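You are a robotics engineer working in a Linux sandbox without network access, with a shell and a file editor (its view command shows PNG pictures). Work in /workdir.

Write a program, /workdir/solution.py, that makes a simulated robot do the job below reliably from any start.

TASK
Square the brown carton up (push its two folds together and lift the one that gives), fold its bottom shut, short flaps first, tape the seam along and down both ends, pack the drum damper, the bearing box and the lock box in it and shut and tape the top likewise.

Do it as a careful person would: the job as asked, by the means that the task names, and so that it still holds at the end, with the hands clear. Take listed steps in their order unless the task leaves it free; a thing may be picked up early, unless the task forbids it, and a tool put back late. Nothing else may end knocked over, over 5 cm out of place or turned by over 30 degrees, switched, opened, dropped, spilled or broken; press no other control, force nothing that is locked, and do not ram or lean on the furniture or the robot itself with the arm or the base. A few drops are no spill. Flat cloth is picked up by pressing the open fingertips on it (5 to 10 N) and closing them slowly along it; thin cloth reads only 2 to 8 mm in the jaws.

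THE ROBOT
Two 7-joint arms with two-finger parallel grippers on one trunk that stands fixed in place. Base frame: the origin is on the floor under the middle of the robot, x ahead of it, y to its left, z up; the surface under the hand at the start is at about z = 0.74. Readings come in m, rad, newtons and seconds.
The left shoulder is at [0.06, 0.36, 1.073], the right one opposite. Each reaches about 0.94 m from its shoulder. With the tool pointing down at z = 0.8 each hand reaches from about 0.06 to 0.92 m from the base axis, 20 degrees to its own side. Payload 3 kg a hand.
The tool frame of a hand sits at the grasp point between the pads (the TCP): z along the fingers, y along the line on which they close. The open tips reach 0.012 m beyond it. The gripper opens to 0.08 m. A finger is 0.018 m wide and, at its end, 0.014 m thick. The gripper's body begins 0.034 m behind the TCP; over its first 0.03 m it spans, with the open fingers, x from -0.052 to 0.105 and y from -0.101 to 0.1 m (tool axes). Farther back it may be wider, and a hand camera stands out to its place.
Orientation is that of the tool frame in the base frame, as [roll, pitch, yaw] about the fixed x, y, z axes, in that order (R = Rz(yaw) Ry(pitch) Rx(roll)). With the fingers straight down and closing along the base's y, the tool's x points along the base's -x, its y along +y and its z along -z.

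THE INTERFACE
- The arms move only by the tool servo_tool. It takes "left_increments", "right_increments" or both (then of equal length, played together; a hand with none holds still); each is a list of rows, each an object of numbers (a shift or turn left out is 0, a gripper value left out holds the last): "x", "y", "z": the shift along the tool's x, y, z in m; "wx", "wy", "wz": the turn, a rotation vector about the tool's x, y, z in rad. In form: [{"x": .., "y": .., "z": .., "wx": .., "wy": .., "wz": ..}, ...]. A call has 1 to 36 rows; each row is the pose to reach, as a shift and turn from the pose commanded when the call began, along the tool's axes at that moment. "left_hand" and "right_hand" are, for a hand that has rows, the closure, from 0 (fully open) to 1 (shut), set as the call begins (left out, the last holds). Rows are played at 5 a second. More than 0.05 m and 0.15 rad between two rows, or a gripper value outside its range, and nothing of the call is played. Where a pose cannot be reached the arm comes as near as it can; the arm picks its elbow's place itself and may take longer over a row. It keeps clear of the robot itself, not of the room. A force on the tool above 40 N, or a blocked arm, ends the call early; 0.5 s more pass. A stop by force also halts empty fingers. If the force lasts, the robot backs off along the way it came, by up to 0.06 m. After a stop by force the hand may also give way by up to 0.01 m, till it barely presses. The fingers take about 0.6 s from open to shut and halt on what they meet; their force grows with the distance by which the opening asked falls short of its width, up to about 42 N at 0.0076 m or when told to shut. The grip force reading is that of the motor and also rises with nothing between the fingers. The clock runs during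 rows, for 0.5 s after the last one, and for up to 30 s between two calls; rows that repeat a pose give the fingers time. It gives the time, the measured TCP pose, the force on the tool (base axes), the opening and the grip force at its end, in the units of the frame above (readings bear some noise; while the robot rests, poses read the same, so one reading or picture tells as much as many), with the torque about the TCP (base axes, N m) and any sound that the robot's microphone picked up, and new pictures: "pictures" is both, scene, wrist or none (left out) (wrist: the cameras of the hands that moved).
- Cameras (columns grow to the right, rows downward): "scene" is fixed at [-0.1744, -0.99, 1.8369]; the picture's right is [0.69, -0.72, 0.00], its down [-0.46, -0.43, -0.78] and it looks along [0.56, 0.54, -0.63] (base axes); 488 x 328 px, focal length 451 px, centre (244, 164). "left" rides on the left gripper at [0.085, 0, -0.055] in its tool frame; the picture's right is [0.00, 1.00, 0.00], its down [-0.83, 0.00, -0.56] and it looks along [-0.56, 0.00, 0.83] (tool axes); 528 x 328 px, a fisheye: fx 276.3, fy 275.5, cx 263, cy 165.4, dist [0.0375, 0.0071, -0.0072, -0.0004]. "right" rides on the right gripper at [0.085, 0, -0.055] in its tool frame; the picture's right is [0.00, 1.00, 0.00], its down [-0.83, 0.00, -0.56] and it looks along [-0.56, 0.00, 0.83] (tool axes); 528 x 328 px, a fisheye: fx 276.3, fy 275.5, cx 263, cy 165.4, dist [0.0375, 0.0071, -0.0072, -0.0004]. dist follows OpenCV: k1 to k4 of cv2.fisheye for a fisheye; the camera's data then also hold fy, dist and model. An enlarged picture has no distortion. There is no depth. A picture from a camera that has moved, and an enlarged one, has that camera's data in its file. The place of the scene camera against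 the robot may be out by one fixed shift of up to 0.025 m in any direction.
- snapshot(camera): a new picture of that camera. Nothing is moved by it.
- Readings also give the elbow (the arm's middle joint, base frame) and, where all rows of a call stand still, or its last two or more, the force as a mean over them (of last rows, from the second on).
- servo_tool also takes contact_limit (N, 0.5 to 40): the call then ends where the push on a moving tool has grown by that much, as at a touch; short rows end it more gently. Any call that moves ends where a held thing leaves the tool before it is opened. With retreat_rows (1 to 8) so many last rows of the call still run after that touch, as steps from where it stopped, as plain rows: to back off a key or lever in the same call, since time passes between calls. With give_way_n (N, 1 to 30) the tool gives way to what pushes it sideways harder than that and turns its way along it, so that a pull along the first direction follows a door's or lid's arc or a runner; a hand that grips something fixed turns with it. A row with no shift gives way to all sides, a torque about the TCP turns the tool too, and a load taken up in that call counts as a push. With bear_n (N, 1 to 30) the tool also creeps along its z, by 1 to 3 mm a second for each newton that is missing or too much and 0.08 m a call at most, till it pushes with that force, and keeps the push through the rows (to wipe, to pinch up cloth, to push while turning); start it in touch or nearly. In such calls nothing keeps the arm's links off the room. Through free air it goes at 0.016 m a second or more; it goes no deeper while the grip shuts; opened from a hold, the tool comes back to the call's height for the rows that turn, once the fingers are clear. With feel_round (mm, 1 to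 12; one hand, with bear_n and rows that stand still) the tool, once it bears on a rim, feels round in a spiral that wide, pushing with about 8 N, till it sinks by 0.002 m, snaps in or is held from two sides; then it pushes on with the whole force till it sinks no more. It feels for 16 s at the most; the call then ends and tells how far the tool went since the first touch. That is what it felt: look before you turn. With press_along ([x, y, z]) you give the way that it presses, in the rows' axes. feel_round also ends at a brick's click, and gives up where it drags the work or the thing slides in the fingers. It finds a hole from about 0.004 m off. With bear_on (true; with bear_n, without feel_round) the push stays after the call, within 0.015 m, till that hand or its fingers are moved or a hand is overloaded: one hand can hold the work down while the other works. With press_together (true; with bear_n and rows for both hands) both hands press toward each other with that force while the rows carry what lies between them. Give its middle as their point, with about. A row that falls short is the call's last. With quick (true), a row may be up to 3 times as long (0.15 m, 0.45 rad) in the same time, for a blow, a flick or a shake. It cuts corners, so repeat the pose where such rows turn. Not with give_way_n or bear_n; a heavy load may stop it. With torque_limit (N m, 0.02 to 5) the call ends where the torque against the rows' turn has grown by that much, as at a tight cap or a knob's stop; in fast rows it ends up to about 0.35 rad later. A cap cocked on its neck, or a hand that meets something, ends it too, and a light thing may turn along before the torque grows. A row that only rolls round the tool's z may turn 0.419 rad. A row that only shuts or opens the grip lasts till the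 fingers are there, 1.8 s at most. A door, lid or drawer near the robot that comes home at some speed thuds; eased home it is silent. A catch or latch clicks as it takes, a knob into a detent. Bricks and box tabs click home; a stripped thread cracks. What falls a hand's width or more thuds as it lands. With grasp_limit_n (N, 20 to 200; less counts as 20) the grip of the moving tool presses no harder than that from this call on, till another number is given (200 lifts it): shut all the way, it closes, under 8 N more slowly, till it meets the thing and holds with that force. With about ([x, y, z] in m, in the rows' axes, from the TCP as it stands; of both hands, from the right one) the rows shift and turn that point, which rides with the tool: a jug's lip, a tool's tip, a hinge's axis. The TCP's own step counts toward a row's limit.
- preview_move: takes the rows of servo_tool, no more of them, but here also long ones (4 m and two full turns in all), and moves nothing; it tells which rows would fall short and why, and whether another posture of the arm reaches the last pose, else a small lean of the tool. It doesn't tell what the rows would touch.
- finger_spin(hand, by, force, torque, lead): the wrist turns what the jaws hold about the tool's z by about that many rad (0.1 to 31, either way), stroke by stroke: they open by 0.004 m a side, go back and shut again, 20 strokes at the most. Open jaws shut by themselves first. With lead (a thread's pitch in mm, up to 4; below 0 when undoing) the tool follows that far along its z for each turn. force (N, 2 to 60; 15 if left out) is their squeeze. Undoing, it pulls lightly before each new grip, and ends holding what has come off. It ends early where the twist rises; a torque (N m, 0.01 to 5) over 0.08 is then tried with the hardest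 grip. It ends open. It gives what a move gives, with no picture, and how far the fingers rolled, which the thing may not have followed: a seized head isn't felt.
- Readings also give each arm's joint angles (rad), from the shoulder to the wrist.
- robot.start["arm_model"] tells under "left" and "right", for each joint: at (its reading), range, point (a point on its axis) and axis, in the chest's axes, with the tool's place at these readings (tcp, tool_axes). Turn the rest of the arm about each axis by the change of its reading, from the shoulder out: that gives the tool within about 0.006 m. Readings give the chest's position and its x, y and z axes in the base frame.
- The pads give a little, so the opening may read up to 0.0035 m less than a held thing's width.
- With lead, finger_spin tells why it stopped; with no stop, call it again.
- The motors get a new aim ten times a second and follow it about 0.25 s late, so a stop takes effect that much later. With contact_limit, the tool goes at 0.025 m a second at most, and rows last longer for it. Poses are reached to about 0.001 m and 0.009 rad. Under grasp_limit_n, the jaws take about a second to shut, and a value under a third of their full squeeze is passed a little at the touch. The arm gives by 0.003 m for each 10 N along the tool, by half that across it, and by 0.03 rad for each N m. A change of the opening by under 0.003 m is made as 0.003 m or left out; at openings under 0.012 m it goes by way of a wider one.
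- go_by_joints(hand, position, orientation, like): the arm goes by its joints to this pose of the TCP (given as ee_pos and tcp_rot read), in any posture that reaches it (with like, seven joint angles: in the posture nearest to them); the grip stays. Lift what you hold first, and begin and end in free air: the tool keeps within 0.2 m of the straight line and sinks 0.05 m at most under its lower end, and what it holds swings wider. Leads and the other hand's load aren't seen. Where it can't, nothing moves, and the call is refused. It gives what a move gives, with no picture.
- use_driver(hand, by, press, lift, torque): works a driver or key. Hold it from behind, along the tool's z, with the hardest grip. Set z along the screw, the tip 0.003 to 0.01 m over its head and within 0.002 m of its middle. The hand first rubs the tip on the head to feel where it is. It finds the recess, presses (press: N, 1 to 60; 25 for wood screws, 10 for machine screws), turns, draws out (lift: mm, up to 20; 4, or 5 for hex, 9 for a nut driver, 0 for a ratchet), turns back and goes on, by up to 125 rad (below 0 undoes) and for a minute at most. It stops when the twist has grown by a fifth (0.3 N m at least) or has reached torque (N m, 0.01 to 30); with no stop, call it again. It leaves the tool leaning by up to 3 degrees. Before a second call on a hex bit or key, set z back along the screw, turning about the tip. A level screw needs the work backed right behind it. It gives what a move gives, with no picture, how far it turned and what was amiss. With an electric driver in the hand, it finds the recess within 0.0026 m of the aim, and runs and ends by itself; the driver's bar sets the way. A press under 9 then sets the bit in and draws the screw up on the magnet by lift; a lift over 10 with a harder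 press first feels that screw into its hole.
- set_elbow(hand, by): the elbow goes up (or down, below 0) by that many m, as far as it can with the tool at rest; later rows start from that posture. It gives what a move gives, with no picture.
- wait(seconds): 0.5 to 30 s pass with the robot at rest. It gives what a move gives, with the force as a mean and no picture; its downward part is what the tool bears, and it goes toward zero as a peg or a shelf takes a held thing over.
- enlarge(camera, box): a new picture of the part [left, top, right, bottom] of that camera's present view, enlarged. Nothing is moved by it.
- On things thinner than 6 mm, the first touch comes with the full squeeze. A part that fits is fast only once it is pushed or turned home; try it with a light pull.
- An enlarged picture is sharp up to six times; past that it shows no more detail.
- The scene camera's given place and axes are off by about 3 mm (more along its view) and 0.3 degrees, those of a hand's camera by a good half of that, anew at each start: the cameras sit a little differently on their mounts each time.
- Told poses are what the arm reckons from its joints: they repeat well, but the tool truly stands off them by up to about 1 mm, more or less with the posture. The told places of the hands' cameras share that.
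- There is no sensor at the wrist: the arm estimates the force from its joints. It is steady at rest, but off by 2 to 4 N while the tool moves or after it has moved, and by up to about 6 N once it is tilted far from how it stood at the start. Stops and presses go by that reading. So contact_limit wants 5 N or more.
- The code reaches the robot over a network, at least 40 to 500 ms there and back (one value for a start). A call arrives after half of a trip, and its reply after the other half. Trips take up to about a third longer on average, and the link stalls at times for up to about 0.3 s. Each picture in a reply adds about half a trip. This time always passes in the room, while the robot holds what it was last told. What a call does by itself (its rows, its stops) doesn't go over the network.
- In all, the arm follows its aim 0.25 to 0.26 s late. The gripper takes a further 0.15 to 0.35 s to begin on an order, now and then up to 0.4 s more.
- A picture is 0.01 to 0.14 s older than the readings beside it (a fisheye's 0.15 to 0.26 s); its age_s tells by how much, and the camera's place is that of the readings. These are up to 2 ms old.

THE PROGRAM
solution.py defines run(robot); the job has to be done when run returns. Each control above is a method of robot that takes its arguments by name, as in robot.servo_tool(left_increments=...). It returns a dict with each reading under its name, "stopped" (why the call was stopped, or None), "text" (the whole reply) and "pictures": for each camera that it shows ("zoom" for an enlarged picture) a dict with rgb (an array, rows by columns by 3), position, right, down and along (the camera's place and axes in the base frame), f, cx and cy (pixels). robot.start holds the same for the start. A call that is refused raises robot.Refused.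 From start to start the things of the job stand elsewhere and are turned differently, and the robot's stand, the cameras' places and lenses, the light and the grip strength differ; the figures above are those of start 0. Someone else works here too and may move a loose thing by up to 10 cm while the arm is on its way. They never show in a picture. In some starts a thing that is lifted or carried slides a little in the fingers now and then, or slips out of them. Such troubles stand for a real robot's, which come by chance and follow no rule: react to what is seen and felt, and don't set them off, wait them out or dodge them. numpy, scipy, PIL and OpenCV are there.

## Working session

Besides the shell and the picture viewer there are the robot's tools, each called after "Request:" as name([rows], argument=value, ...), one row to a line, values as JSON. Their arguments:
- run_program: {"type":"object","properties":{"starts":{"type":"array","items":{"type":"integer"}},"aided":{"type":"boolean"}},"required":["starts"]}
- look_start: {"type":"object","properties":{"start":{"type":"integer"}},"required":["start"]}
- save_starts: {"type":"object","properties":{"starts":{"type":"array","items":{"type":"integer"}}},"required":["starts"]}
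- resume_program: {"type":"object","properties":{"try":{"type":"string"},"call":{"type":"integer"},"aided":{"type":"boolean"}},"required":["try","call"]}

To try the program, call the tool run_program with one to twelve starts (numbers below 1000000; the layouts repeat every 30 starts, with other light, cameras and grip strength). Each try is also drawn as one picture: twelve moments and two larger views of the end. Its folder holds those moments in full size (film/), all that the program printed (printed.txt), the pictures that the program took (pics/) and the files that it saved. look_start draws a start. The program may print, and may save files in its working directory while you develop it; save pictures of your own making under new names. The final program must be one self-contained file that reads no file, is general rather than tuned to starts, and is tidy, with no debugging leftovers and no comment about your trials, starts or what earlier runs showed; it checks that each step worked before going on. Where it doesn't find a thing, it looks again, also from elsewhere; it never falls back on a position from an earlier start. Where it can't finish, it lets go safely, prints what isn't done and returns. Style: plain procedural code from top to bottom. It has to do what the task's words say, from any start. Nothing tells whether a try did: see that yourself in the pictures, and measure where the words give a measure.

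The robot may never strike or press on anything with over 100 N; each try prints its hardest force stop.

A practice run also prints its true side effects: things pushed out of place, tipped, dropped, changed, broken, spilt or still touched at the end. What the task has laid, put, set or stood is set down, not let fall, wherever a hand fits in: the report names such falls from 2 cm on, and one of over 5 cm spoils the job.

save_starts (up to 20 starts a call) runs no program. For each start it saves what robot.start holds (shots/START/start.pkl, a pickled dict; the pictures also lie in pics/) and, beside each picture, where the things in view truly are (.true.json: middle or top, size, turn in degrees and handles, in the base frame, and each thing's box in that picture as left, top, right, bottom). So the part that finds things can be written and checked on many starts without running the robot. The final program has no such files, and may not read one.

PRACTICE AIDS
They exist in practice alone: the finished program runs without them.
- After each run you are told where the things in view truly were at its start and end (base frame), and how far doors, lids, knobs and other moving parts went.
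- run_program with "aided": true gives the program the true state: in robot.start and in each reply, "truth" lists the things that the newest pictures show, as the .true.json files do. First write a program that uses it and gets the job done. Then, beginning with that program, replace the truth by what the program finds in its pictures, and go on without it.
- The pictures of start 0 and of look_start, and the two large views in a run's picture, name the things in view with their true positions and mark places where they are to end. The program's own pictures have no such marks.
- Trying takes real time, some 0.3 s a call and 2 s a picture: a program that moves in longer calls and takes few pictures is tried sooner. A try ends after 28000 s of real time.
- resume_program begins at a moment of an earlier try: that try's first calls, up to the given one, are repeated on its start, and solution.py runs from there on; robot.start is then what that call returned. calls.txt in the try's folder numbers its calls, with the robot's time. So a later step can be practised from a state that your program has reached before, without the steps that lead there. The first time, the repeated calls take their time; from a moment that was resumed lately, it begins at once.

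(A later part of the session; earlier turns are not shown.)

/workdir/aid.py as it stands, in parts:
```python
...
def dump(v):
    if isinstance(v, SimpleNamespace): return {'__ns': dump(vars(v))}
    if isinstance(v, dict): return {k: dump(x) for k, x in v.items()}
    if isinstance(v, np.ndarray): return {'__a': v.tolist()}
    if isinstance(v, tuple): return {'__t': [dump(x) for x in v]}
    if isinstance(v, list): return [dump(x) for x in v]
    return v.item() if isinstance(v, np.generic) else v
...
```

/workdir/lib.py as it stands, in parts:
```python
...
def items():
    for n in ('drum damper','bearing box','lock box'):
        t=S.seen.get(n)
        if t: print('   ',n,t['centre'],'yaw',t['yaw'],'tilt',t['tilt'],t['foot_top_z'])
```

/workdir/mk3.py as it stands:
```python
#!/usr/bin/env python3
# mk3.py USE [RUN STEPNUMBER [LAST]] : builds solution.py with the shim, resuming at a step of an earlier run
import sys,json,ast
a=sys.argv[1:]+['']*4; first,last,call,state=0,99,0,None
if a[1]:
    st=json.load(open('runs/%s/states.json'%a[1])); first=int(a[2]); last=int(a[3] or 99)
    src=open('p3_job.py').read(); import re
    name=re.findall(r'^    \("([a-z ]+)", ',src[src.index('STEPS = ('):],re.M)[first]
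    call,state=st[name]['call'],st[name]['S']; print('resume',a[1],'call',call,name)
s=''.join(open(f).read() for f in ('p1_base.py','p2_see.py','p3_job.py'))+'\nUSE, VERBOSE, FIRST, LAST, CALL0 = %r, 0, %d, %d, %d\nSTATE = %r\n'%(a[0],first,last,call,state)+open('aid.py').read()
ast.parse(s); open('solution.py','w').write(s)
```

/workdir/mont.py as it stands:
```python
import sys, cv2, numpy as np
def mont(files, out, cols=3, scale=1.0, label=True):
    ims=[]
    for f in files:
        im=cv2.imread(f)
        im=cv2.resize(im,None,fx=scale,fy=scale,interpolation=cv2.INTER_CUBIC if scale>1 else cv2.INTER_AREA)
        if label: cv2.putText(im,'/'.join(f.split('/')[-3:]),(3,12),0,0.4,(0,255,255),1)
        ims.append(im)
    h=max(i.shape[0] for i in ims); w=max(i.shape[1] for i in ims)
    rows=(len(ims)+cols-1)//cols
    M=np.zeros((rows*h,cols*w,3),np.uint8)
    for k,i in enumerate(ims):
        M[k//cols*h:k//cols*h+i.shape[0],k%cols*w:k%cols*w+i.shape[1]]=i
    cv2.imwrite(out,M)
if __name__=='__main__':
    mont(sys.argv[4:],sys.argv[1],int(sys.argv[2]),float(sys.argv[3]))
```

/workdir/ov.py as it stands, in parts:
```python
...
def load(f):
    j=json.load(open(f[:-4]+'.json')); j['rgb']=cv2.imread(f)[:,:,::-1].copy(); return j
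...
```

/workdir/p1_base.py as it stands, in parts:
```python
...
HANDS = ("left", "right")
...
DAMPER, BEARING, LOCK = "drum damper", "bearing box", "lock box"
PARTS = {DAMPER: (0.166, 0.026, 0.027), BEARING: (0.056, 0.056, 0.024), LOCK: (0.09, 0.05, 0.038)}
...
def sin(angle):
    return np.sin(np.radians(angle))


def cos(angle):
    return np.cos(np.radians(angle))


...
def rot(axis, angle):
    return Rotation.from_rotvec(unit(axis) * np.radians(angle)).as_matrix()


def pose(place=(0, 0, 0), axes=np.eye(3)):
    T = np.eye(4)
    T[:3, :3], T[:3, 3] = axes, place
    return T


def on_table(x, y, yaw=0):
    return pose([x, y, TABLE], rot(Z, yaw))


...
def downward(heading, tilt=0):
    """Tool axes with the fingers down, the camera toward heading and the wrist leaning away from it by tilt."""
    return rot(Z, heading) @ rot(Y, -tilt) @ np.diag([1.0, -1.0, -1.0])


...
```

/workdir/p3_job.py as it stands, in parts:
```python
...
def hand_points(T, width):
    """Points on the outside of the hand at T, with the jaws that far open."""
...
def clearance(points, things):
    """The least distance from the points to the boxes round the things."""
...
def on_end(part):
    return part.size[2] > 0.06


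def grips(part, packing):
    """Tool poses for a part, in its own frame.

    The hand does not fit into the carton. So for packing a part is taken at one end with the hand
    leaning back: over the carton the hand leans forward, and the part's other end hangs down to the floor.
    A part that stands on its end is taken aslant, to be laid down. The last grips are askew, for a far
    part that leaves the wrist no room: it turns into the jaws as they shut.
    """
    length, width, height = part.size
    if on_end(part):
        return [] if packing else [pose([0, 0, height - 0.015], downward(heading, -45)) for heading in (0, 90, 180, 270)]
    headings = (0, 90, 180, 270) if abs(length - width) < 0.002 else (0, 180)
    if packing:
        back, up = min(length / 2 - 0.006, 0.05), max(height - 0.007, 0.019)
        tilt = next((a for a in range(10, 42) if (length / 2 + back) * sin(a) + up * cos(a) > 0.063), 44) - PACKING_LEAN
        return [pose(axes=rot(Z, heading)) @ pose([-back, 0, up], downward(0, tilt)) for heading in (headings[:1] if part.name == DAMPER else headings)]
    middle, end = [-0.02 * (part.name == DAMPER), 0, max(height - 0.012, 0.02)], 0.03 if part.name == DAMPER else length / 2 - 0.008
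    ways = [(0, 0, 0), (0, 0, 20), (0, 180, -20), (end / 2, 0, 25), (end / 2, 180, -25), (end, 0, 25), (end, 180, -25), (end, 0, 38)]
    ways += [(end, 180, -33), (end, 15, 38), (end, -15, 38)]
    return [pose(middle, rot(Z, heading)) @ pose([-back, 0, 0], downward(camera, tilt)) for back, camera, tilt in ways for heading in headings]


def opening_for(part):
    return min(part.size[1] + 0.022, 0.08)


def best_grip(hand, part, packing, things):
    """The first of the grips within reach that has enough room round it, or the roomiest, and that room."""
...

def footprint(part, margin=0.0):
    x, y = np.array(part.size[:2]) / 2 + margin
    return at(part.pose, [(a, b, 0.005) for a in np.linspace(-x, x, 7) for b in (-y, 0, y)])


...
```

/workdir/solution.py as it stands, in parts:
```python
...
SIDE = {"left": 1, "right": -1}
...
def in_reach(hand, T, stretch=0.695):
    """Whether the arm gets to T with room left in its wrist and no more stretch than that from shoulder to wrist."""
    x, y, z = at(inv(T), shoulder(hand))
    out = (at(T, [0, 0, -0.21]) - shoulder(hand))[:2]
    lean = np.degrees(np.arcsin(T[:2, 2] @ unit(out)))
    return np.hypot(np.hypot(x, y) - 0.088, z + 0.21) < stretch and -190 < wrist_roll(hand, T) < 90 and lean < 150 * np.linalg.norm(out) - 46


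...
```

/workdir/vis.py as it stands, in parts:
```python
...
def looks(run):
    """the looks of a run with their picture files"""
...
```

View /workdir/v/a.png

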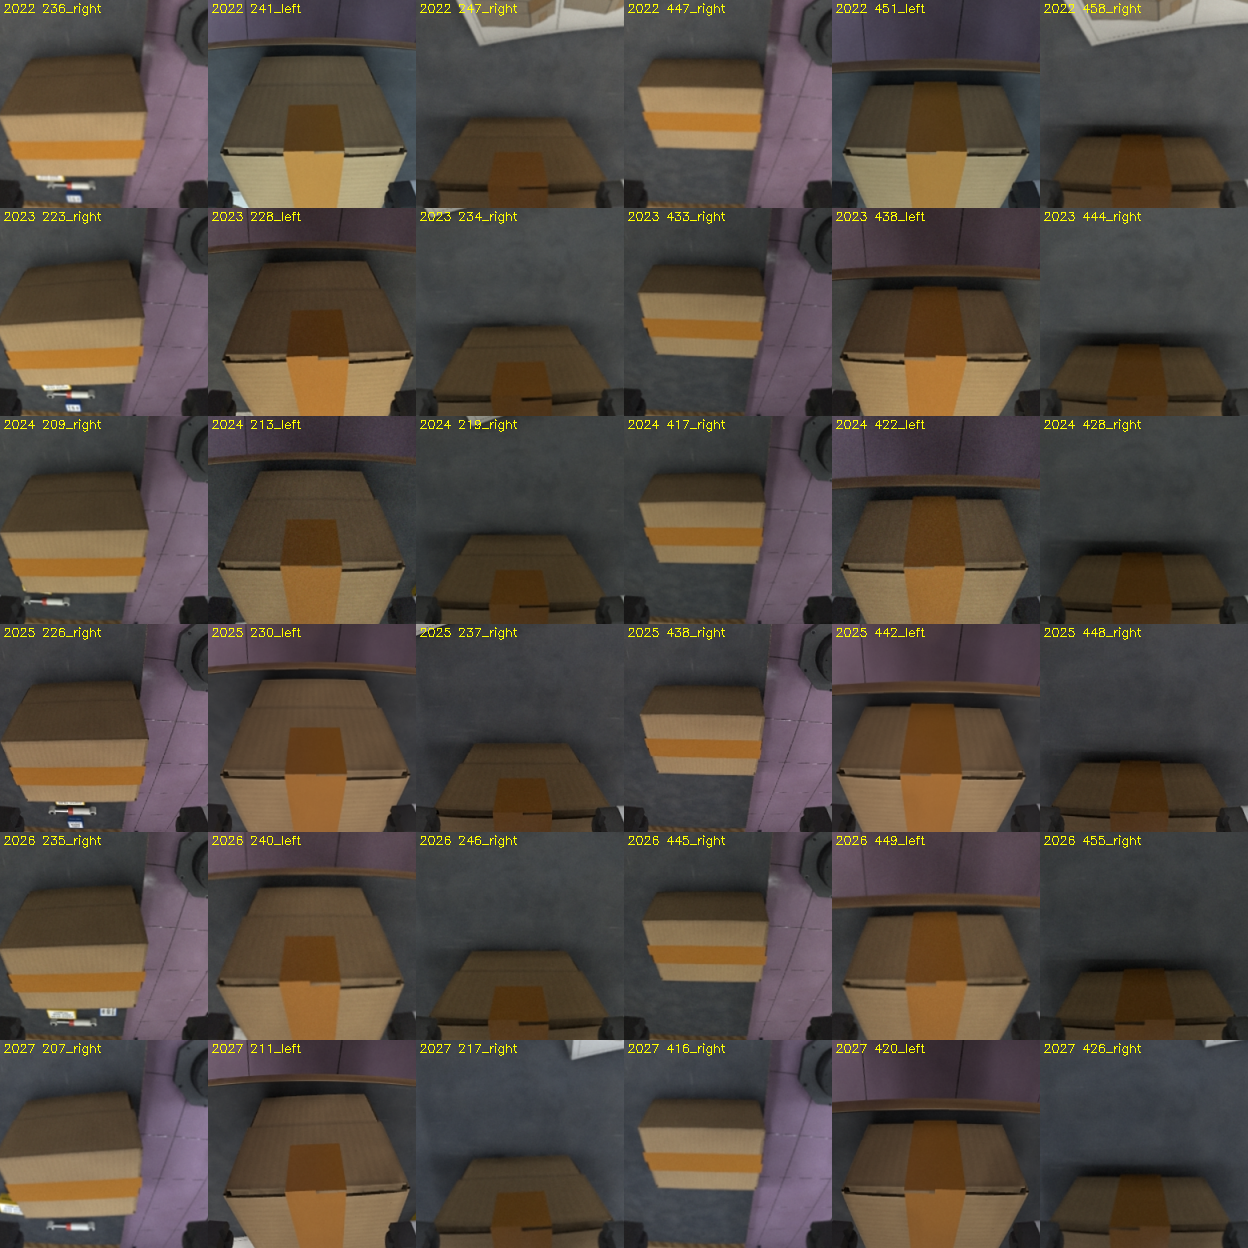

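View /workdir/v/b.png

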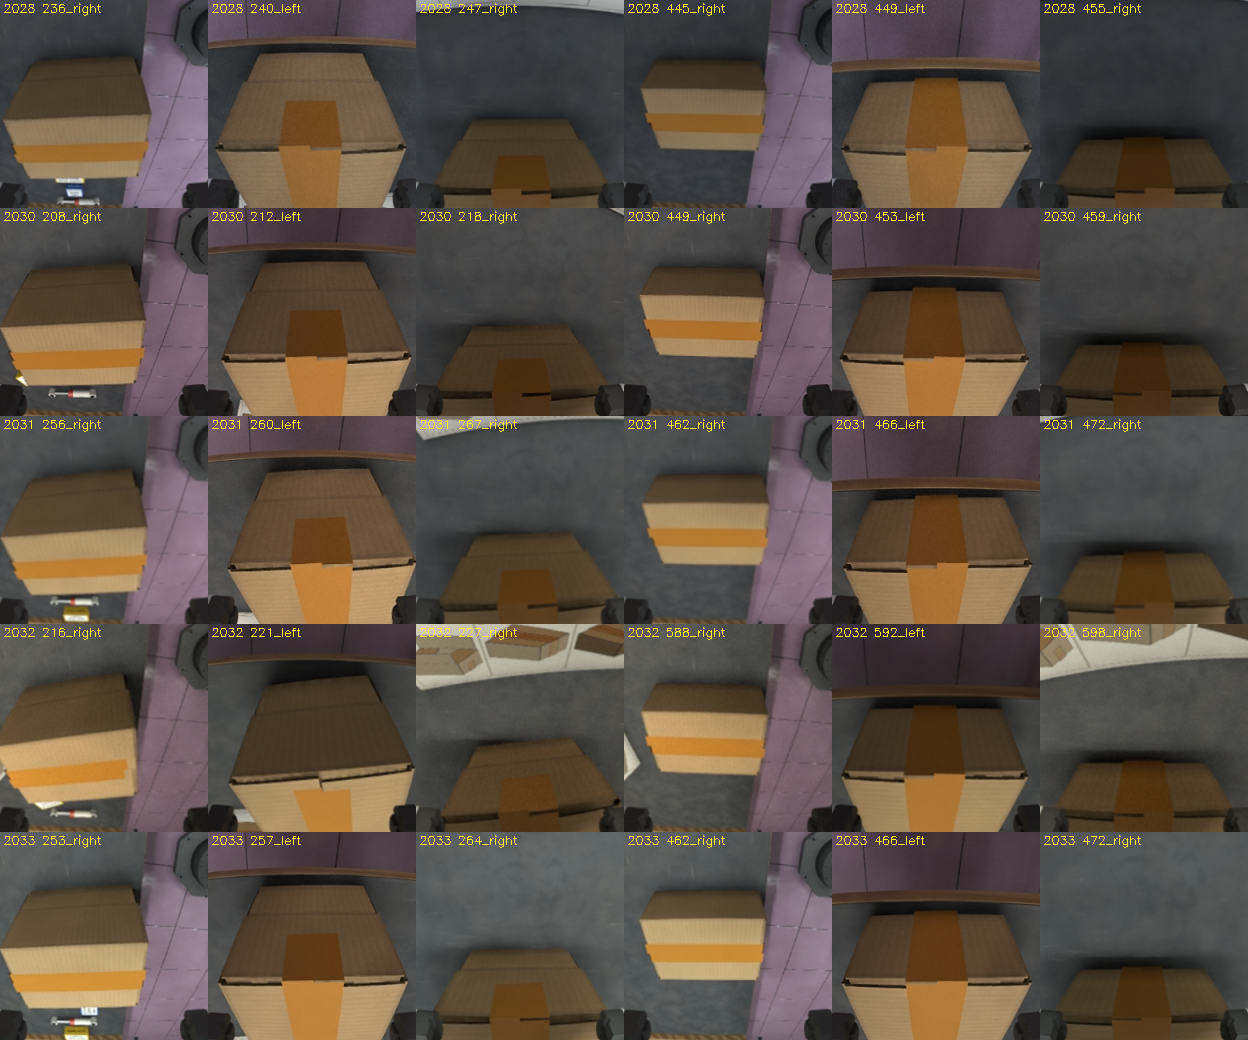

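View /workdir/v/c.png

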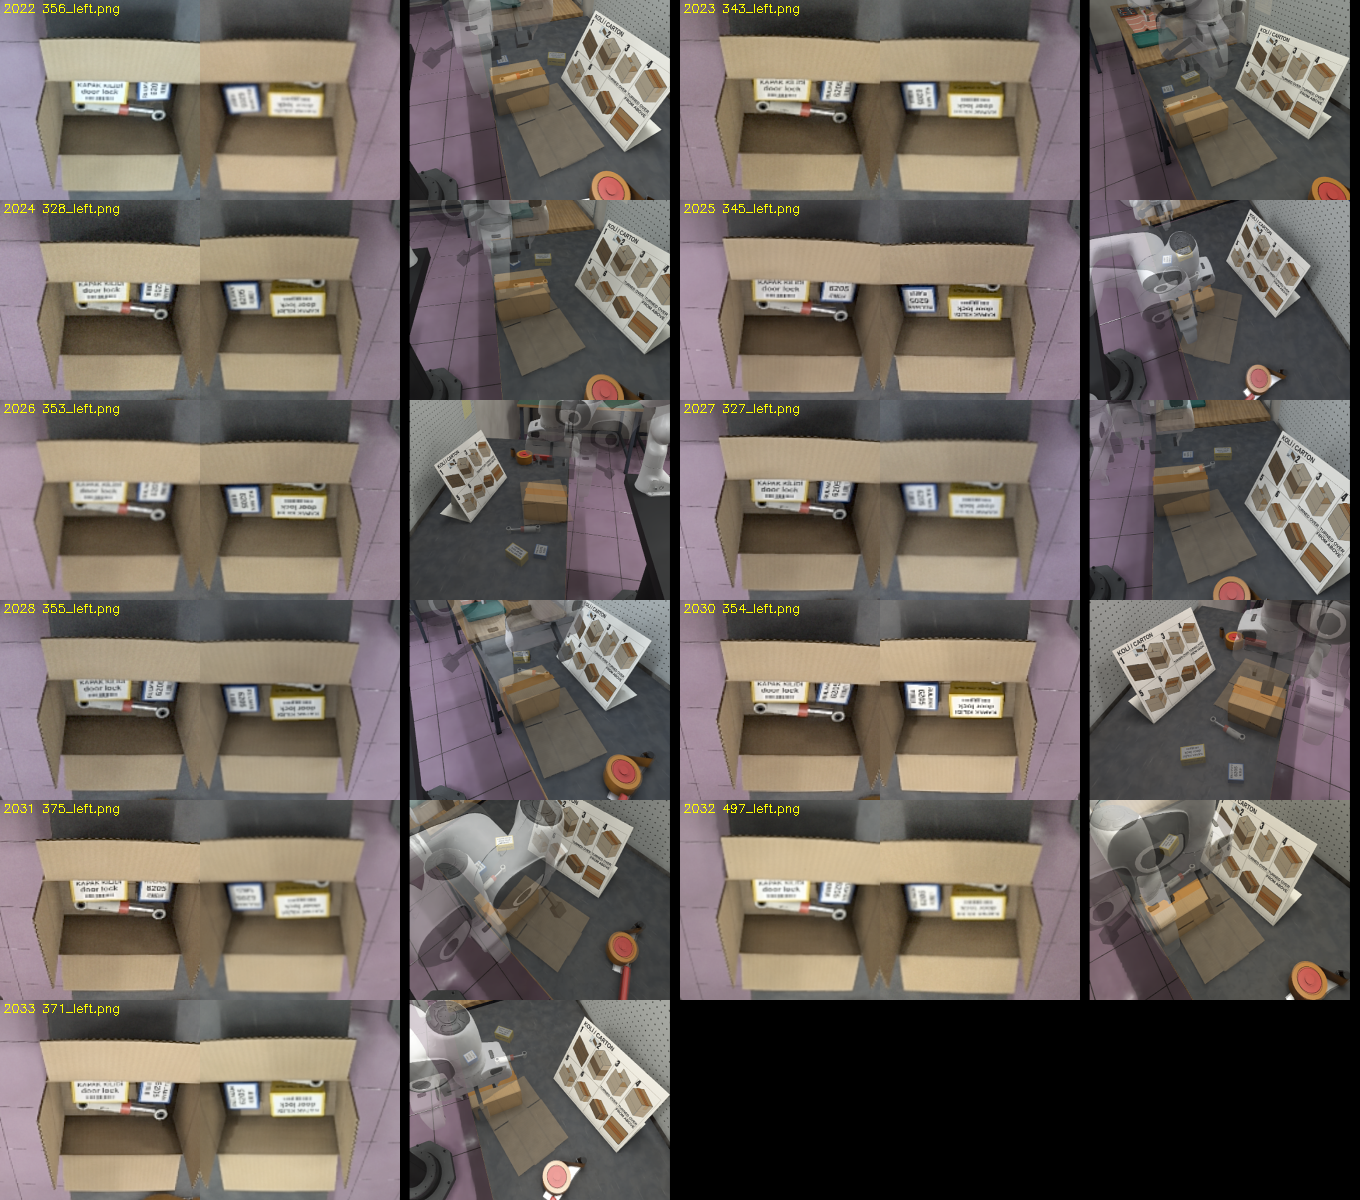

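```bash
cd /workdir && ls runs/087_start2032/pics | grep png | awk -F_ '$1>340 && $1<365' ; python3 mont.py v/a.png 4 0.7 $(ls runs/087_start2032/pics/*.png | awk -F/ '{split($4,a,"_"); if (a[1]>345 && a[1]<362) print}'); cat kin.py | head -80; ls shots | wc -l
```

```text
344_left.png
345_right.png
347_left.png
348_right.png
353_left.png
359_right.png
import numpy as np, pickle
from lib import *
M=pickle.load(open('/workdir/shots/0/start.pkl','rb'))['arm_model']
CH=np.array([0,0,1.073])
def rv(a,t):
    K=np.array([[0,-a[2],a[1]],[a[2],0,-a[0]],[-a[1],a[0],0]]); return np.eye(3)+np.sin(t)*K+(1-np.cos(t))*K@K
def fk(h,q,full=False):
    m=M[h]; R=np.eye(3); p=np.zeros(3); pts=[]; axs=[]
    for i in range(7):
        a=unit(m['axis'][i]); c=np.array(m['point'][i])
        pts.append(R@c+p+CH); axs.append(R@a)
        Ri=rv(a,q[i]-m['at'][i]); p=p+R@(c-Ri@c); R=R@Ri
    T=pose(R@np.array(m['tcp'])+p+CH,R@np.array(m['tool_axes']).T)
    return (T,np.array(pts),np.array(axs)) if full else T
def ik(h,T,q0,it=100,mid=0.02):
    lo,hi=np.array(M[h]['range']).T; q=np.array(q0,float); c=(lo+hi)/2
    for k in range(it):
        A,P,W=fk(h,q,True)
        e=np.r_[T[:3,3]-A[:3,3],0.3*Rot.from_matrix(T[:3,:3]@A[:3,:3].T).as_rotvec()]
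        if np.linalg.norm(e)<2e-4 and k>15: break
        J=np.vstack([np.cross(W,A[:3,3]-P).T,0.3*W.T])
        Jp=J.T@np.linalg.inv(J@J.T+1e-4*np.eye(6))
        g=-((q-c)/((hi-lo)/2))**5*(0.3 if k<it*0.7 else 0)
        d=Jp@e+(np.eye(7)-Jp@J)@g
        d*=min(1,0.3/max(1e-9,abs(d).max()))
        q=np.clip(q+d,lo,hi)
    return q,np.linalg.norm(e),np.minimum(q-lo,hi-q).min()
def ik_all(h,T,n=20,seed=0):
    rng=np.random.default_rng(seed); lo,hi=np.array(M[h]['range']).T; out=[]
    for i in range(n):
        q0=np.array(M[h]['at']) if i==0 else rng.uniform(lo,hi)*np.array([.5,.6,.5,1,1,1,1])
        q,e,m=ik(h,T,q0)
        if e<1e-3: out.append((m,q))
    return sorted(out,key=lambda a:-a[0])
if __name__=='__main__':
    np.set_printoptions(precision=2,suppress=True,linewidth=200)
    print(fk('left',[0.522, 0.752, -0.031, 1.292, 0.026, 1.096, 2.009]))
    for name,h,p,R in [('gun fwd','right',[0.7,-0.25,1.07],aim(X,Z)),('gun fwd','right',[0.7,0.0,1.07],aim(X,Z)),('gun fwd hi','right',[0.65,-0.25,1.15],aim(X,Z)),
        ('gun fwd cam dn','right',[0.7,-0.25,1.07],aim(X,-Z)),
        ('side','right',[0.7,-0.25,0.85],aim(Y,Z)),('side','left',[0.7,0.0,0.85],aim(-Y,Z)),('side','left',[0.7,0.0,0.85],aim(-Y,X)),('side','left',[0.7,0.0,0.85],aim(-Y,-X))]:
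        print(name,h,p)
        for m,q in ik_all(h,pose(p,R),12)[:4]: print('   ',round(m,2),q,fk(h,q,True)[1][3])
20
```

View /workdir/v/a.png

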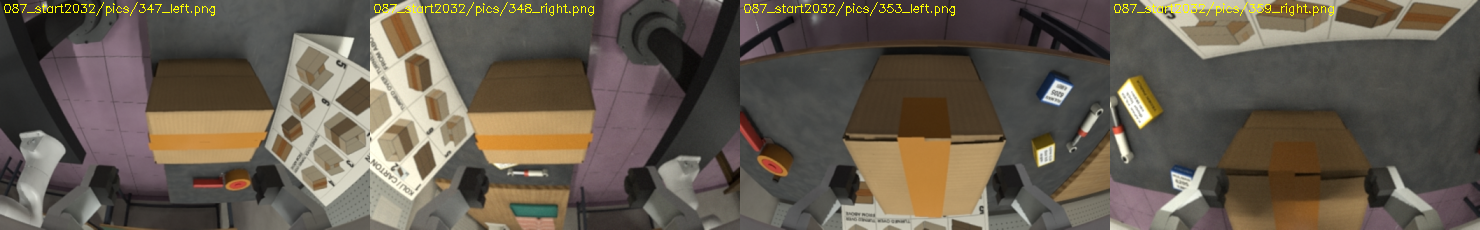

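```bash
cd /workdir && cat > v/far.py <<'EOF'
import glob, json, numpy as np, re
exec(open('p1_base.py').read()+open('p2_see.py').read()+open('p3_job.py').read())
lay={}
for d in glob.glob('shots/*'):
    s=int(d.split('/')[1]); t={}
    for f in glob.glob(d+'/**/*.true.json',recursive=True):
        j=json.load(open(f)); j=j.get('things',j) if isinstance(j,dict) else j
        t.update({a['name']:a for a in j})
    lay[s]=t
for f in sorted(glob.glob('runs/*/looks.json')):
    s=int(re.search(r'start(\d+)',f)[1])
    try: L=json.load(open(f))
    except Exception: continue
    if L and L[0]['step']=='finding the things' and L[0]['truth'] and s not in lay: lay[s]=L[0]['truth']
out={}
for s,t in sorted(lay.items()):
    for n in list(PARTS)+['red tape gun']:
        if n in t: out.setdefault(s%30,{}).setdefault(n,[]).append((*t[n]['centre'][:2],t[n]['yaw']))
json.dump(out,open('v/layouts.json','w'))
for k,v in sorted(out.items()):
    print(k,' | '.join('%s %.2f %.2f %4.0f (n%d sd%.0f)'%(n[:4],*np.mean(p,0),len(p),1000*np.std(p,0)[:2].max()) for n,p in v.items()))
EOF
python3 v/far.py
```

```text
0 drum 0.66 0.07   12 (n5 sd0) | bear 0.70 0.17  -73 (n5 sd0) | lock 0.86 0.17    8 (n5 sd0)
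1 drum 0.71 0.01   -8 (n5 sd0) | bear 0.69 0.20  -69 (n5 sd0) | lock 0.84 0.21  -35 (n5 sd0) | red  0.75 -0.52   -8 (n4 sd0)
2 drum 0.71 0.03    2 (n5 sd0) | bear 0.66 0.21  -69 (n5 sd0) | lock 0.84 0.13   -9 (n5 sd0)
3 drum 0.80 0.06    2 (n6 sd0) | bear 0.72 0.18  -51 (n6 sd0) | lock 0.91 0.15  -16 (n6 sd0)
4 drum 0.75 0.04  -24 (n5 sd0) | bear 0.67 0.17 -118 (n5 sd0) | lock 0.83 0.21  -10 (n5 sd0) | red  0.79 -0.53   -2 (n1 sd0)
5 drum 0.73 0.02  -15 (n5 sd0) | bear 0.59 0.16 -100 (n5 sd0) | lock 0.72 0.25   17 (n5 sd0) | red  0.77 -0.51   25 (n4 sd0)
6 drum 0.76 0.06  -41 (n5 sd0) | bear 0.61 0.15  -84 (n5 sd0) | lock 0.79 0.19  -11 (n5 sd0) | red  0.76 -0.50    6 (n5 sd0)
7 drum 0.71 0.07  -24 (n5 sd0) | bear 0.62 0.18  -77 (n5 sd0) | lock 0.80 0.16   -8 (n5 sd0)
8 drum 0.74 0.04   -4 (n5 sd0) | bear 0.60 0.17  -49 (n5 sd0) | lock 0.72 0.19  -20 (n5 sd0)
9 drum 0.78 0.05    9 (n5 sd0) | bear 0.63 0.18  -91 (n5 sd0) | lock 0.73 0.24  -10 (n5 sd0)
10 drum 0.74 0.06   -6 (n4 sd0) | bear 0.60 0.10  -89 (n4 sd0) | lock 0.69 0.23  -33 (n4 sd0) | red  0.73 -0.56   17 (n3 sd0)
11 drum 0.79 0.02   -6 (n5 sd0) | bear 0.70 0.19  -74 (n5 sd0) | lock 0.86 0.11  -16 (n5 sd0)
12 drum 0.67 0.03    7 (n5 sd0) | bear 0.63 0.16  -90 (n5 sd0) | lock 0.90 0.09  -24 (n5 sd0)
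13 drum 0.64 0.06   -1 (n4 sd0) | bear 0.62 0.18  -97 (n4 sd0) | lock 0.76 0.22    8 (n4 sd0)
14 drum 0.72 0.01   -2 (n4 sd0) | bear 0.66 0.20  -57 (n4 sd0) | lock 0.82 0.19  -10 (n4 sd0)
15 drum 0.67 0.04    9 (n4 sd0) | bear 0.61 0.21 -109 (n4 sd0) | lock 0.72 0.21    1 (n4 sd0) | red  0.77 -0.58   17 (n1 sd0)
16 drum 0.75 0.08   11 (n4 sd0) | bear 0.65 0.20  -95 (n4 sd0) | lock 0.75 0.23  -30 (n4 sd0)
17 drum 0.75 0.09   17 (n4 sd0) | bear 0.71 0.20  -97 (n4 sd0) | lock 0.89 0.18   -8 (n4 sd0) | red  0.74 -0.54    3 (n3 sd0)
18 drum 0.75 0.07  -37 (n5 sd0) | bear 0.60 0.06 -100 (n5 sd0) | lock 0.75 0.21  -23 (n5 sd0) | red  0.75 -0.55   27 (n4 sd0)
19 drum 0.67 -0.07    6 (n5 sd0) | bear 0.66 0.09  -50 (n5 sd0) | lock 0.87 -0.05   -1 (n5 sd0)
23 drum 0.79 0.08   -7 (n1 sd0) | bear 0.59 0.16  -74 (n1 sd0) | lock 0.80 0.23  -44 (n1 sd0) | red  0.76 -0.53   34 (n1 sd0)
25 drum 0.79 0.04   11 (n1 sd0) | bear 0.66 0.18  -59 (n1 sd0) | lock 0.78 0.18    2 (n1 sd0) | red  0.73 -0.59   21 (n1 sd0)
28 drum 0.74 0.06   10 (n1 sd0) | bear 0.63 0.19  -77 (n1 sd0) | lock 0.75 0.16    4 (n1 sd0)
29 drum 0.66 0.05  -28 (n1 sd0) | bear 0.64 0.21  -55 (n1 sd0) | lock 0.75 0.20  -44 (n1 sd0) | red  0.74 -0.57    5 (n1 sd0)
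```

```bash
cd /workdir && cat > v/far2.py <<'EOF'
import glob, json, numpy as np, re, sys
exec(open('p1_base.py').read()+open('p2_see.py').read()+open('p3_job.py').read())
lay=json.load(open('v/layouts.json'))
rng=np.random.default_rng(0)
tot=[]
for k,v in lay.items():
    res=[]
    for n in PARTS:
        if n not in v: continue
        x,y,yaw=v[n][0]; bad=0; N=60
        for i in range(N):
            r,a=rng.uniform(0.03,0.1),rng.uniform(0,360)
            p=SimpleNamespace(name=n,size=PARTS[n],pose=on_table(x+r*cos(a),y+r*sin(a),yaw))
            bad+= all(best_grip(h,p,False,[])[0] is None for h in HANDS)
        res.append(bad/N)
    tot.append(res)
    if max(res)>0: print(k,np.round(res,2))
print(np.mean(tot,0))
for n in PARTS:
  for yaw in (0,-25,25,60,90):
    print(n,yaw,[round(max([x for x in np.arange(0.8,1.05,0.005) if any(best_grip(h,SimpleNamespace(name=n,size=PARTS[n],pose=on_table(x,y,yaw)),False,[])[0] is not None for h in HANDS)],default=0),3) for y in (-0.1,-0.05,0,0.05,0.1,0.15,0.2,0.3)])
EOF
time python3 v/far2.py
```

```text
3 [0.   0.   0.23]
11 [0.   0.   0.07]
12 [0.   0.   0.27]
17 [0.   0.   0.05]
19 [0.   0.   0.12]
[0.         0.         0.03055556]
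drum damper 0 [np.float64(0.95), np.float64(0.935), np.float64(0.915), np.float64(0.935), np.float64(0.95), np.float64(0.965), np.float64(0.975), np.float64(0.99)]
drum damper -25 [np.float64(0.93), np.float64(0.91), np.float64(0.92), np.float64(0.935), np.float64(0.955), np.float64(0.965), np.float64(0.975), np.float64(0.985)]
drum damper 25 [np.float64(0.955), np.float64(0.935), np.float64(0.92), np.float64(0.91), np.float64(0.93), np.float64(0.95), np.float64(0.965), np.float64(0.98)]
drum damper 60 [np.float64(0.91), np.float64(0.9), np.float64(0.885), np.float64(0.865), np.float64(0.85), np.float64(0.875), np.float64(0.895), np.float64(0.925)]
drum damper 90 [np.float64(0.84), np.float64(0.83), np.float64(0.82), np.float64(0.82), np.float64(0.835), np.float64(0.84), np.float64(0.845), np.float64(0.85)]
bearing box 0 [np.float64(0.92), np.float64(0.905), np.float64(0.885), np.float64(0.905), np.float64(0.92), np.float64(0.935), np.float64(0.945), np.float64(0.96)]
bearing box -25 [np.float64(0.91), np.float64(0.89), np.float64(0.885), np.float64(0.905), np.float64(0.92), np.float64(0.935), np.float64(0.945), np.float64(0.955)]
bearing box 25 [np.float64(0.92), np.float64(0.905), np.float64(0.885), np.float64(0.89), np.float64(0.91), np.float64(0.925), np.float64(0.94), np.float64(0.955)]
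bearing box 60 [np.float64(0.905), np.float64(0.88), np.float64(0.885), np.float64(0.905), np.float64(0.92), np.float64(0.935), np.float64(0.945), np.float64(0.945)]
bearing box 90 [np.float64(0.92), np.float64(0.905), np.float64(0.885), np.float64(0.905), np.float64(0.92), np.float64(0.935), np.float64(0.945), np.float64(0.96)]
lock box 0 [np.float64(0.94), np.float64(0.925), np.float64(0.9), np.float64(0.925), np.float64(0.94), np.float64(0.955), np.float64(0.965), np.float64(0.98)]
lock box -25 [np.float64(0.925), np.float64(0.9), np.float64(0.905), np.float64(0.925), np.float64(0.94), np.float64(0.955), np.float64(0.965), np.float64(0.975)]
lock box 25 [np.float64(0.94), np.float64(0.925), np.float64(0.905), np.float64(0.9), np.float64(0.925), np.float64(0.94), np.float64(0.955), np.float64(0.97)]
lock box 60 [np.float64(0.9), np.float64(0.89), np.float64(0.875), np.float64(0.855), np.float64(0.85), np.float64(0.875), np.float64(0.895), np.float64(0.925)]
lock box 90 [np.float64(0.84), np.float64(0.83), np.float64(0.815), np.float64(0.83), np.float64(0.84), np.float64(0.845), np.float64(0.85), np.float64(0.85)]
real	0m29.959s
user	0m30.119s
sys	0m0.040s
```

```bash
cd /workdir && cp p3_job.py p3_job_v3.py && python3 - <<'EOF'
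s=open('p3_job.py').read()
old='''    ways += [(end, 180, -33), (end, 15, 38), (end, -15, 38)]
    return [pose(middle, rot(Z, heading)) @ pose([-back, 0, 0], downward(camera, tilt)) for back, camera, tilt in ways for heading in headings]
'''
new='''    ways += [(end, 180, -33), (end, 15, 38), (end, -15, 38)]
    result = [pose(middle, rot(Z, heading)) @ pose([-back, 0, 0], downward(camera, tilt)) for back, camera, tilt in ways for heading in headings]
    return result + [pose(axes=rot(Z, heading)) @ pose([0.001 - length / 2, 0, height - 0.005], downward(0, 50)) for heading in headings if part.name != DAMPER]
'''
assert old in s
s=s.replace(old,new)
open('p3_job.py','w').write(s)
EOF
python3 v/far2.py | sed 's/np.float64//g' | grep -v damper
```

```text
3 [0.   0.   0.18]
11 [0.   0.   0.02]
12 [0.   0.   0.18]
19 [0.   0.   0.08]
[0.         0.         0.01944444]
bearing box 0 [(0.935), (0.915), (0.895), (0.915), (0.935), (0.945), (0.96), (0.97)]
bearing box -25 [(0.91), (0.89), (0.9), (0.92), (0.92), (0.935), (0.945), (0.955)]
bearing box 25 [(0.92), (0.92), (0.9), (0.89), (0.91), (0.93), (0.945), (0.96)]
bearing box 60 [(0.905), (0.88), (0.9), (0.905), (0.92), (0.935), (0.945), (0.945)]
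bearing box 90 [(0.935), (0.915), (0.895), (0.915), (0.935), (0.945), (0.96), (0.97)]
lock box 0 [(0.955), (0.935), (0.915), (0.935), (0.955), (0.97), (0.98), (0.99)]
lock box -25 [(0.925), (0.9), (0.92), (0.94), (0.94), (0.955), (0.965), (0.975)]
lock box 25 [(0.94), (0.94), (0.92), (0.9), (0.925), (0.945), (0.96), (0.98)]
lock box 60 [(0.9), (0.89), (0.875), (0.855), (0.85), (0.875), (0.895), (0.925)]
lock box 90 [(0.84), (0.83), (0.815), (0.83), (0.84), (0.845), (0.85), (0.85)]
```

```bash
cd /workdir && cat > v/moves.py <<'EOF'
import glob, json, numpy as np, re
names=('drum damper','bearing box','lock box','red tape gun')
seen=set()
for f in sorted(glob.glob('runs/*/looks.json')):
    s=int(re.search(r'start(\d+)',f)[1])
    try: L=json.load(open(f))
    except Exception: continue
    last={}
    for l in L:
        for n in names[:3]:
            t=l['truth'].get(n)
            if not t: continue
            p=np.array([*t['centre'][:2],t['yaw']])
            if n in last:
                d=np.hypot(*(p-last[n])[:2])
                if 0.02<d<0.105 and abs(p[2]-last[n][2])<1.5 and (s,n) not in seen and t['centre'][2]<0.765:
                    seen.add((s,n)); print(f[5:-11],l['step'][:10],n[:4],np.round(last[n][:2],3),'->',np.round(p[:2],3),'d %.3f r %.3f'%(d,np.hypot(*p[:2])))
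            last[n]=p
EOF
python3 v/moves.py | tail -60
```

```text
048_start7 packing th lock [0.757 0.223] -> [0.711 0.178] d 0.064 r 0.733
055_start35 packing th bear [0.601 0.281] -> [0.589 0.357] d 0.077 r 0.689
055_start39 squaring t bear [0.628 0.182] -> [0.601 0.251] d 0.074 r 0.651
057_start37 clearing a lock [0.796 0.163] -> [0.877 0.138] d 0.085 r 0.888
059_start63 clearing a lock [0.894 0.152] -> [0.948 0.223] d 0.089 r 0.974
059_start69 squaring t bear [0.628 0.182] -> [0.601 0.249] d 0.072 r 0.651
060_start68 packing th lock [0.752 0.22 ] -> [0.7   0.261] d 0.066 r 0.747
060_start73 clearing a bear [0.621 0.185] -> [0.672 0.201] d 0.053 r 0.701
062_start76 packing th bear [0.632 0.25 ] -> [0.694 0.296] d 0.077 r 0.754
063_start71 clearing a lock [0.861 0.111] -> [0.768 0.073] d 0.100 r 0.771
071_start92 clearing a lock [0.836 0.125] -> [0.835 0.221] d 0.096 r 0.864
071_start95 packing th lock [0.716 0.246] -> [0.716 0.164] d 0.082 r 0.735
082_start28 clearing a lock [0.772 0.071] -> [0.761 0.153] d 0.083 r 0.776
083_start23 x lock [0.719 0.31 ] -> [0.763 0.338] d 0.052 r 0.835
```

```bash
cd /workdir && cp p3_job_v3.py p3_job.py && python3 - <<'EOF'
s=open('p3_job.py').read()
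old=s[s.index('def opening_for(part):'):s.index('def footprint(')]
new='''def last_grips(part):
    """Tool poses that just catch a box by an upper end, with the hand leaning so that the arm reaches farthest."""
    length, width, height = part.size
    headings = () if part.name == DAMPER or on_end(part) else (0, 90, 180, 270) if abs(length - width) < 0.002 else (0, 180)
    return [pose(axes=rot(Z, heading)) @ pose([0.001 - length / 2, 0, height - 0.005], downward(0, 50)) for heading in headings]


def opening_for(part):
    return min(part.size[1] + 0.022, 0.08)


def best_grip(hand, part, packing, things):
    """The first of the grips within reach that has enough room round it, or the roomiest, and that room.

    Only where nothing else is within reach is the arm stretched out.
    """
    def reached(ways, stretch):
        return [grip for grip in ways if in_reach(hand, part.pose @ grip, stretch)]

    ways = reached(grips(part, packing), 0.695)
    if not ways and not packing:
        ways = reached(grips(part, packing), 0.714)
    if not ways and not packing and SIDE[hand] * part.pose[1, 3] > 0:
        ways = reached(last_grips(part), 0.722)
    rated = [(grip, min(clearance(hand_points(part.pose @ grip, opening_for(part)), things), 0.012)) for grip in ways]
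    return max(rated, key=lambda pair: pair[1], default=(None, -0.03))


'''
s=s.replace(old,new)
open('p3_job.py','w').write(s)
EOF
python3 v/far2.py | sed 's/np.float64//g' | grep -v "damper\|bearing"; python3 mk3.py all; echo "LAST = 2" >> solution.py
```

```text
3 [0.   0.   0.17]
12 [0.   0.   0.18]
19 [0.   0.   0.03]
[0.         0.         0.01597222]
lock box 0 [(0.965), (0.945), (0.9), (0.945), (0.965), (0.98), (0.99), (1.0)]
lock box -25 [(0.935), (0.91), (0.905), (0.95), (0.94), (0.955), (0.965), (0.975)]
lock box 25 [(0.94), (0.95), (0.905), (0.91), (0.935), (0.955), (0.97), (0.99)]
lock box 60 [(0.9), (0.89), (0.875), (0.855), (0.85), (0.875), (0.895), (0.925)]
lock box 90 [(0.84), (0.83), (0.815), (0.83), (0.84), (0.845), (0.85), (0.85)]
```

Request:
run_program(starts=[2029], aided=true)

```text
start 2029: the program ran to its end; ended at 97 s after 44 calls; force stops 0; side effects: none; picture: runs/088_start2029/film.png
truly, at the start (base frame, m): brown carton middle [0.653, -0.234, 0.742], turned -64.0 degrees; drum damper middle [0.67, -0.067, 0.753], turned 6.0 degrees; brown carton inside top [0.613, -0.254, 0.818], turned -64.0 degrees; bearing box middle [0.657, 0.088, 0.752], turned -50.0 degrees; lock box middle [0.87, -0.05, 0.759], turned -1.0 degrees; brown carton back bottom flap middle [0.639, -0.408, 0.751], turned to 0.0 degrees (shut 90.0, open 0.0); brown carton right bottom flap middle [0.655, -0.433, 0.744], turned to -0.0 degrees (shut 90.0, open 0.0); brown carton front bottom flap middle [0.573, -0.273, 0.742], turned to 0.0 degrees (shut 90.0, open 0.0); brown carton left bottom flap middle [0.563, -0.244, 0.748], turned to 0.0 degrees (shut 90.0, open 0.0); brown carton back wall middle [0.718, -0.369, 0.751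], turned to 178.0 degrees (shut 90.0, open 0.0); brown carton right wall middle [0.732, -0.396, 0.744], turned to 2.0 degrees (shut 90.0, open 0.0); brown carton left wall middle [0.639, -0.207, 0.748], turned to 2.0 degrees (shut 90.0, open 0.0); brown carton back top flap middle [0.798, -0.33, 0.751], turned to 0.0 degrees (shut 90.0, open 0.0); brown carton front top flap middle [0.732, -0.195, 0.742], turned to 0.0 degrees (shut 90.0, open 0.0); brown carton left top flap middle [0.716, -0.17, 0.748], turned to 0.0 degrees (shut 90.0, open 0.0)
truly, at the end (base frame, m): brown carton middle [0.653, -0.234, 0.742], turned -64.0 degrees; drum damper middle [0.722, 0.309, 0.753], turned 0.0 degrees; brown carton inside top [0.613, -0.254, 0.818], turned -64.0 degrees; bearing box middle [0.782, 0.219, 0.752], turned -90.0 degrees; lock box middle [0.628, 0.22, 0.759], turned 179.0 degrees; brown carton back bottom flap middle [0.639, -0.408, 0.751], turned to 0.0 degrees (shut 90.0, open 0.0); brown carton right bottom flap middle [0.655, -0.433, 0.744], turned to -0.0 degrees (shut 90.0, open 0.0); brown carton back wall middle [0.718, -0.369, 0.751], turned to 178.0 degrees (shut 90.0, open 0.0); brown carton right wall middle [0.732, -0.396, 0.744], turned to 2.0 degrees (shut 90.0, open 0.0); brown carton front bottom flap middle [0.573, -0.273, 0.742], turned to 0.0 degrees (shut 90.0, open 0.0); brown carton left bottom flap middle [0.563, -0.244, 0.748], turned to 0.0 degrees (shut 90.0, open 0.0); brown carton back top flap middle [0.798, -0.33, 0.751], turned to 0.0 degrees (shut 90.0, open 0.0); brown carton left top flap middle [0.716, -0.17, 0.748], turned to 0.0 degrees (shut 90.0, open 0.0); brown carton left wall middle [0.639, -0.207, 0.748], turned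 to 2.0 degrees (shut 90.0, open 0.0); brown carton front top flap middle [0.732, -0.195, 0.742], turned to 0.0 degrees (shut 90.0, open 0.0); red tape gun middle [0.844, -0.613, 0.769], turned 2.0 degrees
truly, parts that move: brown carton back bottom flap turns from 90 (shut) to 0 (open) degrees: 0 at the start, 0 to 0 on the way, 0 at the end; brown carton right bottom flap turns from 90 (shut) to 0 (open) degrees: -0 at the start, -0 to -0 on the way, -0 at the end; brown carton front bottom flap turns from 90 (shut) to 0 (open) degrees: 0 at the start, 0 to 0 on the way, 0 at the end; brown carton left bottom flap turns from 90 (shut) to 0 (open) degrees: 0 at the start, 0 to 0 on the way, 0 at the end; brown carton back wall turns from 90 (shut) to 0 (open) degrees: 178 at the start, 178 to 178 on the way, 178 at the end; brown carton right wall turns from 90 (shut) to 0 (open) degrees: 2 at the start, 2 to 2 on the way, 2 at the end; brown carton left wall turns from 90 (shut) to 0 (open) degrees: 2 at the start, 2 to 2 on the way, 2 at the end; brown carton back top flap turns from 90 (shut) to 0 (open) degrees: 0 at the start, 0 to 0 on the way, 0 at the end
The carton is packed and taped at the bottom and the top.
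```

Request:
resume_program(try="087_start2029", call=35, aided=true)

```text
start 2029: the program ran to its end; ended at 145 s after 34 calls; force stops 0; side effects: none; picture: runs/089_start2029/film.png
truly, at the start (base frame, m): brown carton middle [0.653, -0.234, 0.742], turned -64.0 degrees; drum damper middle [0.67, -0.067, 0.753], turned 6.0 degrees; brown carton inside top [0.613, -0.254, 0.818], turned -64.0 degrees; bearing box middle [0.657, 0.088, 0.752], turned -50.0 degrees; lock box middle [0.87, -0.05, 0.759], turned -1.0 degrees; brown carton back bottom flap middle [0.639, -0.408, 0.751], turned to 0.0 degrees (shut 90.0, open 0.0); brown carton right bottom flap middle [0.655, -0.433, 0.744], turned to -0.0 degrees (shut 90.0, open 0.0); brown carton front bottom flap middle [0.573, -0.273, 0.742], turned to 0.0 degrees (shut 90.0, open 0.0); brown carton left bottom flap middle [0.563, -0.244, 0.748], turned to 0.0 degrees (shut 90.0, open 0.0); brown carton back wall middle [0.718, -0.369, 0.751], turned to 178.0 degrees (shut 90.0, open 0.0); brown carton right wall middle [0.732, -0.396, 0.744], turned to 2.0 degrees (shut 90.0, open 0.0); brown carton left wall middle [0.639, -0.207, 0.748], turned to 2.0 degrees (shut 90.0, open 0.0); brown carton back top flap middle [0.798, -0.33, 0.751], turned to 0.0 degrees (shut 90.0, open 0.0); brown carton front top flap middle [0.732, -0.195, 0.742], turned to 0.0 degrees (shut 90.0, open 0.0); brown carton left top flap middle [0.716, -0.17, 0.748], turned to 0.0 degrees (shut 90.0, open 0.0)
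truly, at the end (base frame, m): brown carton middle [0.653, -0.234, 0.742], turned -64.0 degrees; drum damper middle [0.722, 0.309, 0.753], turned -1.0 degrees; brown carton inside top [0.613, -0.254, 0.818], turned -64.0 degrees; bearing box middle [0.602, 0.25, 0.752], turned -90.0 degrees; lock box middle [0.721, 0.22, 0.759], turned -1.0 degrees; brown carton back bottom flap middle [0.639, -0.408, 0.751], turned to 0.0 degrees (shut 90.0, open 0.0); brown carton right bottom flap middle [0.655, -0.433, 0.744], turned to -0.0 degrees (shut 90.0, open 0.0); brown carton back wall middle [0.718, -0.369, 0.751], turned to 178.0 degrees (shut 90.0, open 0.0); brown carton right wall middle [0.732, -0.396, 0.744], turned to 2.0 degrees (shut 90.0, open 0.0); brown carton front bottom flap middle [0.573, -0.273, 0.742], turned to 0.0 degrees (shut 90.0, open 0.0); brown carton left bottom flap middle [0.563, -0.244, 0.748], turned to 0.0 degrees (shut 90.0, open 0.0); brown carton back top flap middle [0.798, -0.33, 0.751], turned to 0.0 degrees (shut 90.0, open 0.0); brown carton left wall middle [0.639, -0.207, 0.748], turned to 2.0 degrees (shut 90.0, open 0.0); brown carton front top flap middle [0.732, -0.195, 0.742], turned to 0.0 degrees (shut 90.0, open 0.0)
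truly, parts that move: brown carton back bottom flap turns from 90 (shut) to 0 (open) degrees: 0 at the start, 0 to 0 on the way, 0 at the end; brown carton right bottom flap turns from 90 (shut) to 0 (open) degrees: -0 at the start, -0 to -0 on the way, -0 at the end; brown carton front bottom flap turns from 90 (shut) to 0 (open) degrees: 0 at the start, 0 to 0 on the way, 0 at the end; brown carton left bottom flap turns from 90 (shut) to 0 (open) degrees: 0 at the start, 0 to 0 on the way, 0 at the end; brown carton back wall turns from 90 (shut) to 0 (open) degrees: 178 at the start, 178 to 178 on the way, 178 at the end; brown carton right wall turns from 90 (shut) to 0 (open) degrees: 2 at the start, 2 to 2 on the way, 2 at the end; brown carton left wall turns from 90 (shut) to 0 (open) degrees: 2 at the start, 2 to 2 on the way, 2 at the end; brown carton back top flap turns from 90 (shut) to 0 (open) degrees: 0 at the start, 0 to 0 on the way, 0 at the end
The carton is packed and taped at the bottom and the top.
```

```bash
cd /workdir && cat runs/089_start2029/seen.txt | cut -c1-200; cut -c1-260 runs/089_start2029/moves.txt | sed -n 3,16p; python3 mont.py v/a.png 3 0.8 runs/089_start2029/film/0[2-7]*.png
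```

```text
== finding the things #0 t75
   flat #4 true [0.686, -0.301] 26 err [4.9, -1.8] mm 0.0 deg
   gun #4 None | ([0.844, -0.614], 1)
   part #4 drum damper true [0.722, 0.309] -1 err [6.6, 1.1] mm 1.0 deg
   part #4 bearing box true [0.657, 0.088] -50 err [3.7, 1.4] mm 0.0 deg
   part #4 lock box ([0.926, -0.019], -1) | None
   flat #8 true [0.686, -0.301] 26 err [2.0, -2.1] mm -0.4 deg
   gun #8 None | ([0.844, -0.615], 1)
   part #8 drum damper true [0.722, 0.309] -1 err [5.0, -0.4] mm 0.4 deg
   part #8 bearing box true [0.657, 0.088] -50 err [2.7, 1.4] mm 1.2 deg
   part #8 lock box true [0.926, -0.019] -1 err [1.8, -2.1] mm -4.0 deg
== clearing a place to work on #8 t84
   part #13 lock box true [0.926, -0.019] -1 err [-1.0, 1.1] mm -0.3 deg
   part #26 bearing box true [0.657, 0.088] 40 err [-0.5, -0.4] mm -0.6 deg
#5 t83 survey:558 l [0.5994, 0.3191, 1.099] F[-1.0, -2.0, -1.0] w0.0799 r [0.6007, -0.2391, 1.0989] F[2.0, -2.0, 0.0] w0.0801
== clearing a place to work on
#9 t89 make_ready:806 l [0.6146, 0.2799, 1.0996] F[-1.0, -1.0, -2.0] w0.0799
#10 t95 pick_up:743 r [0.8585, -0.0156, 0.8981] F[-2.0, -3.0, -0.0] w0.0801
#11 t96 straighten:269 r [0.8575, -0.0146, 0.8966] F[0.0, -3.0, 0.0] w0.0801 Q4 [0.32, 1.06, 0.16, 1.08, -1.09, 0.51, -1.85]
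#14 t100 pick_up:754 r [0.8816, -0.0164, 0.8142] F[1.0, -4.0, 1.0] w0.0719
#15 t103 pick_up:755 r [0.8808, -0.0173, 0.7732] F[2.0, -2.0, -1.0] w0.0719 Q4 [0.36, 1.55, 0.1, 0.53, -1.09, 0.41, -1.92]
#16 t105 set_jaws:224 r [0.8807, -0.0173, 0.7731] F[2.0, -2.0, -1.0] w0.0484 Q4 [0.36, 1.55, 0.1, 0.53, -1.09, 0.41, -1.92]
#17 t109 set_down:781 r [0.6761, 0.2199, 0.8277] F[0.0, -3.0, -3.0] w0.0484
#18 t110 set_down:781 r [0.6756, 0.2199, 0.7887] F[-0.0, -2.0, -2.0] w0.0484
#19 t112 set_down:784 r [0.6764, 0.2201, 0.7729] F[1.0, -2.0, 3.0] w0.0484
#20 t115 set_jaws:224 r [0.6762, 0.2201, 0.7721] F[1.0, -1.0, -1.0] w0.0726
#21 t116 lift_to:249 r [0.676, 0.2202, 0.8794] F[1.0, -3.0, -2.0] w0.0726
#22 t122 make_ready:806 r [0.6152, -0.4391, 1.1002] F[1.0, -0.0, -0.0] w0.0726
```

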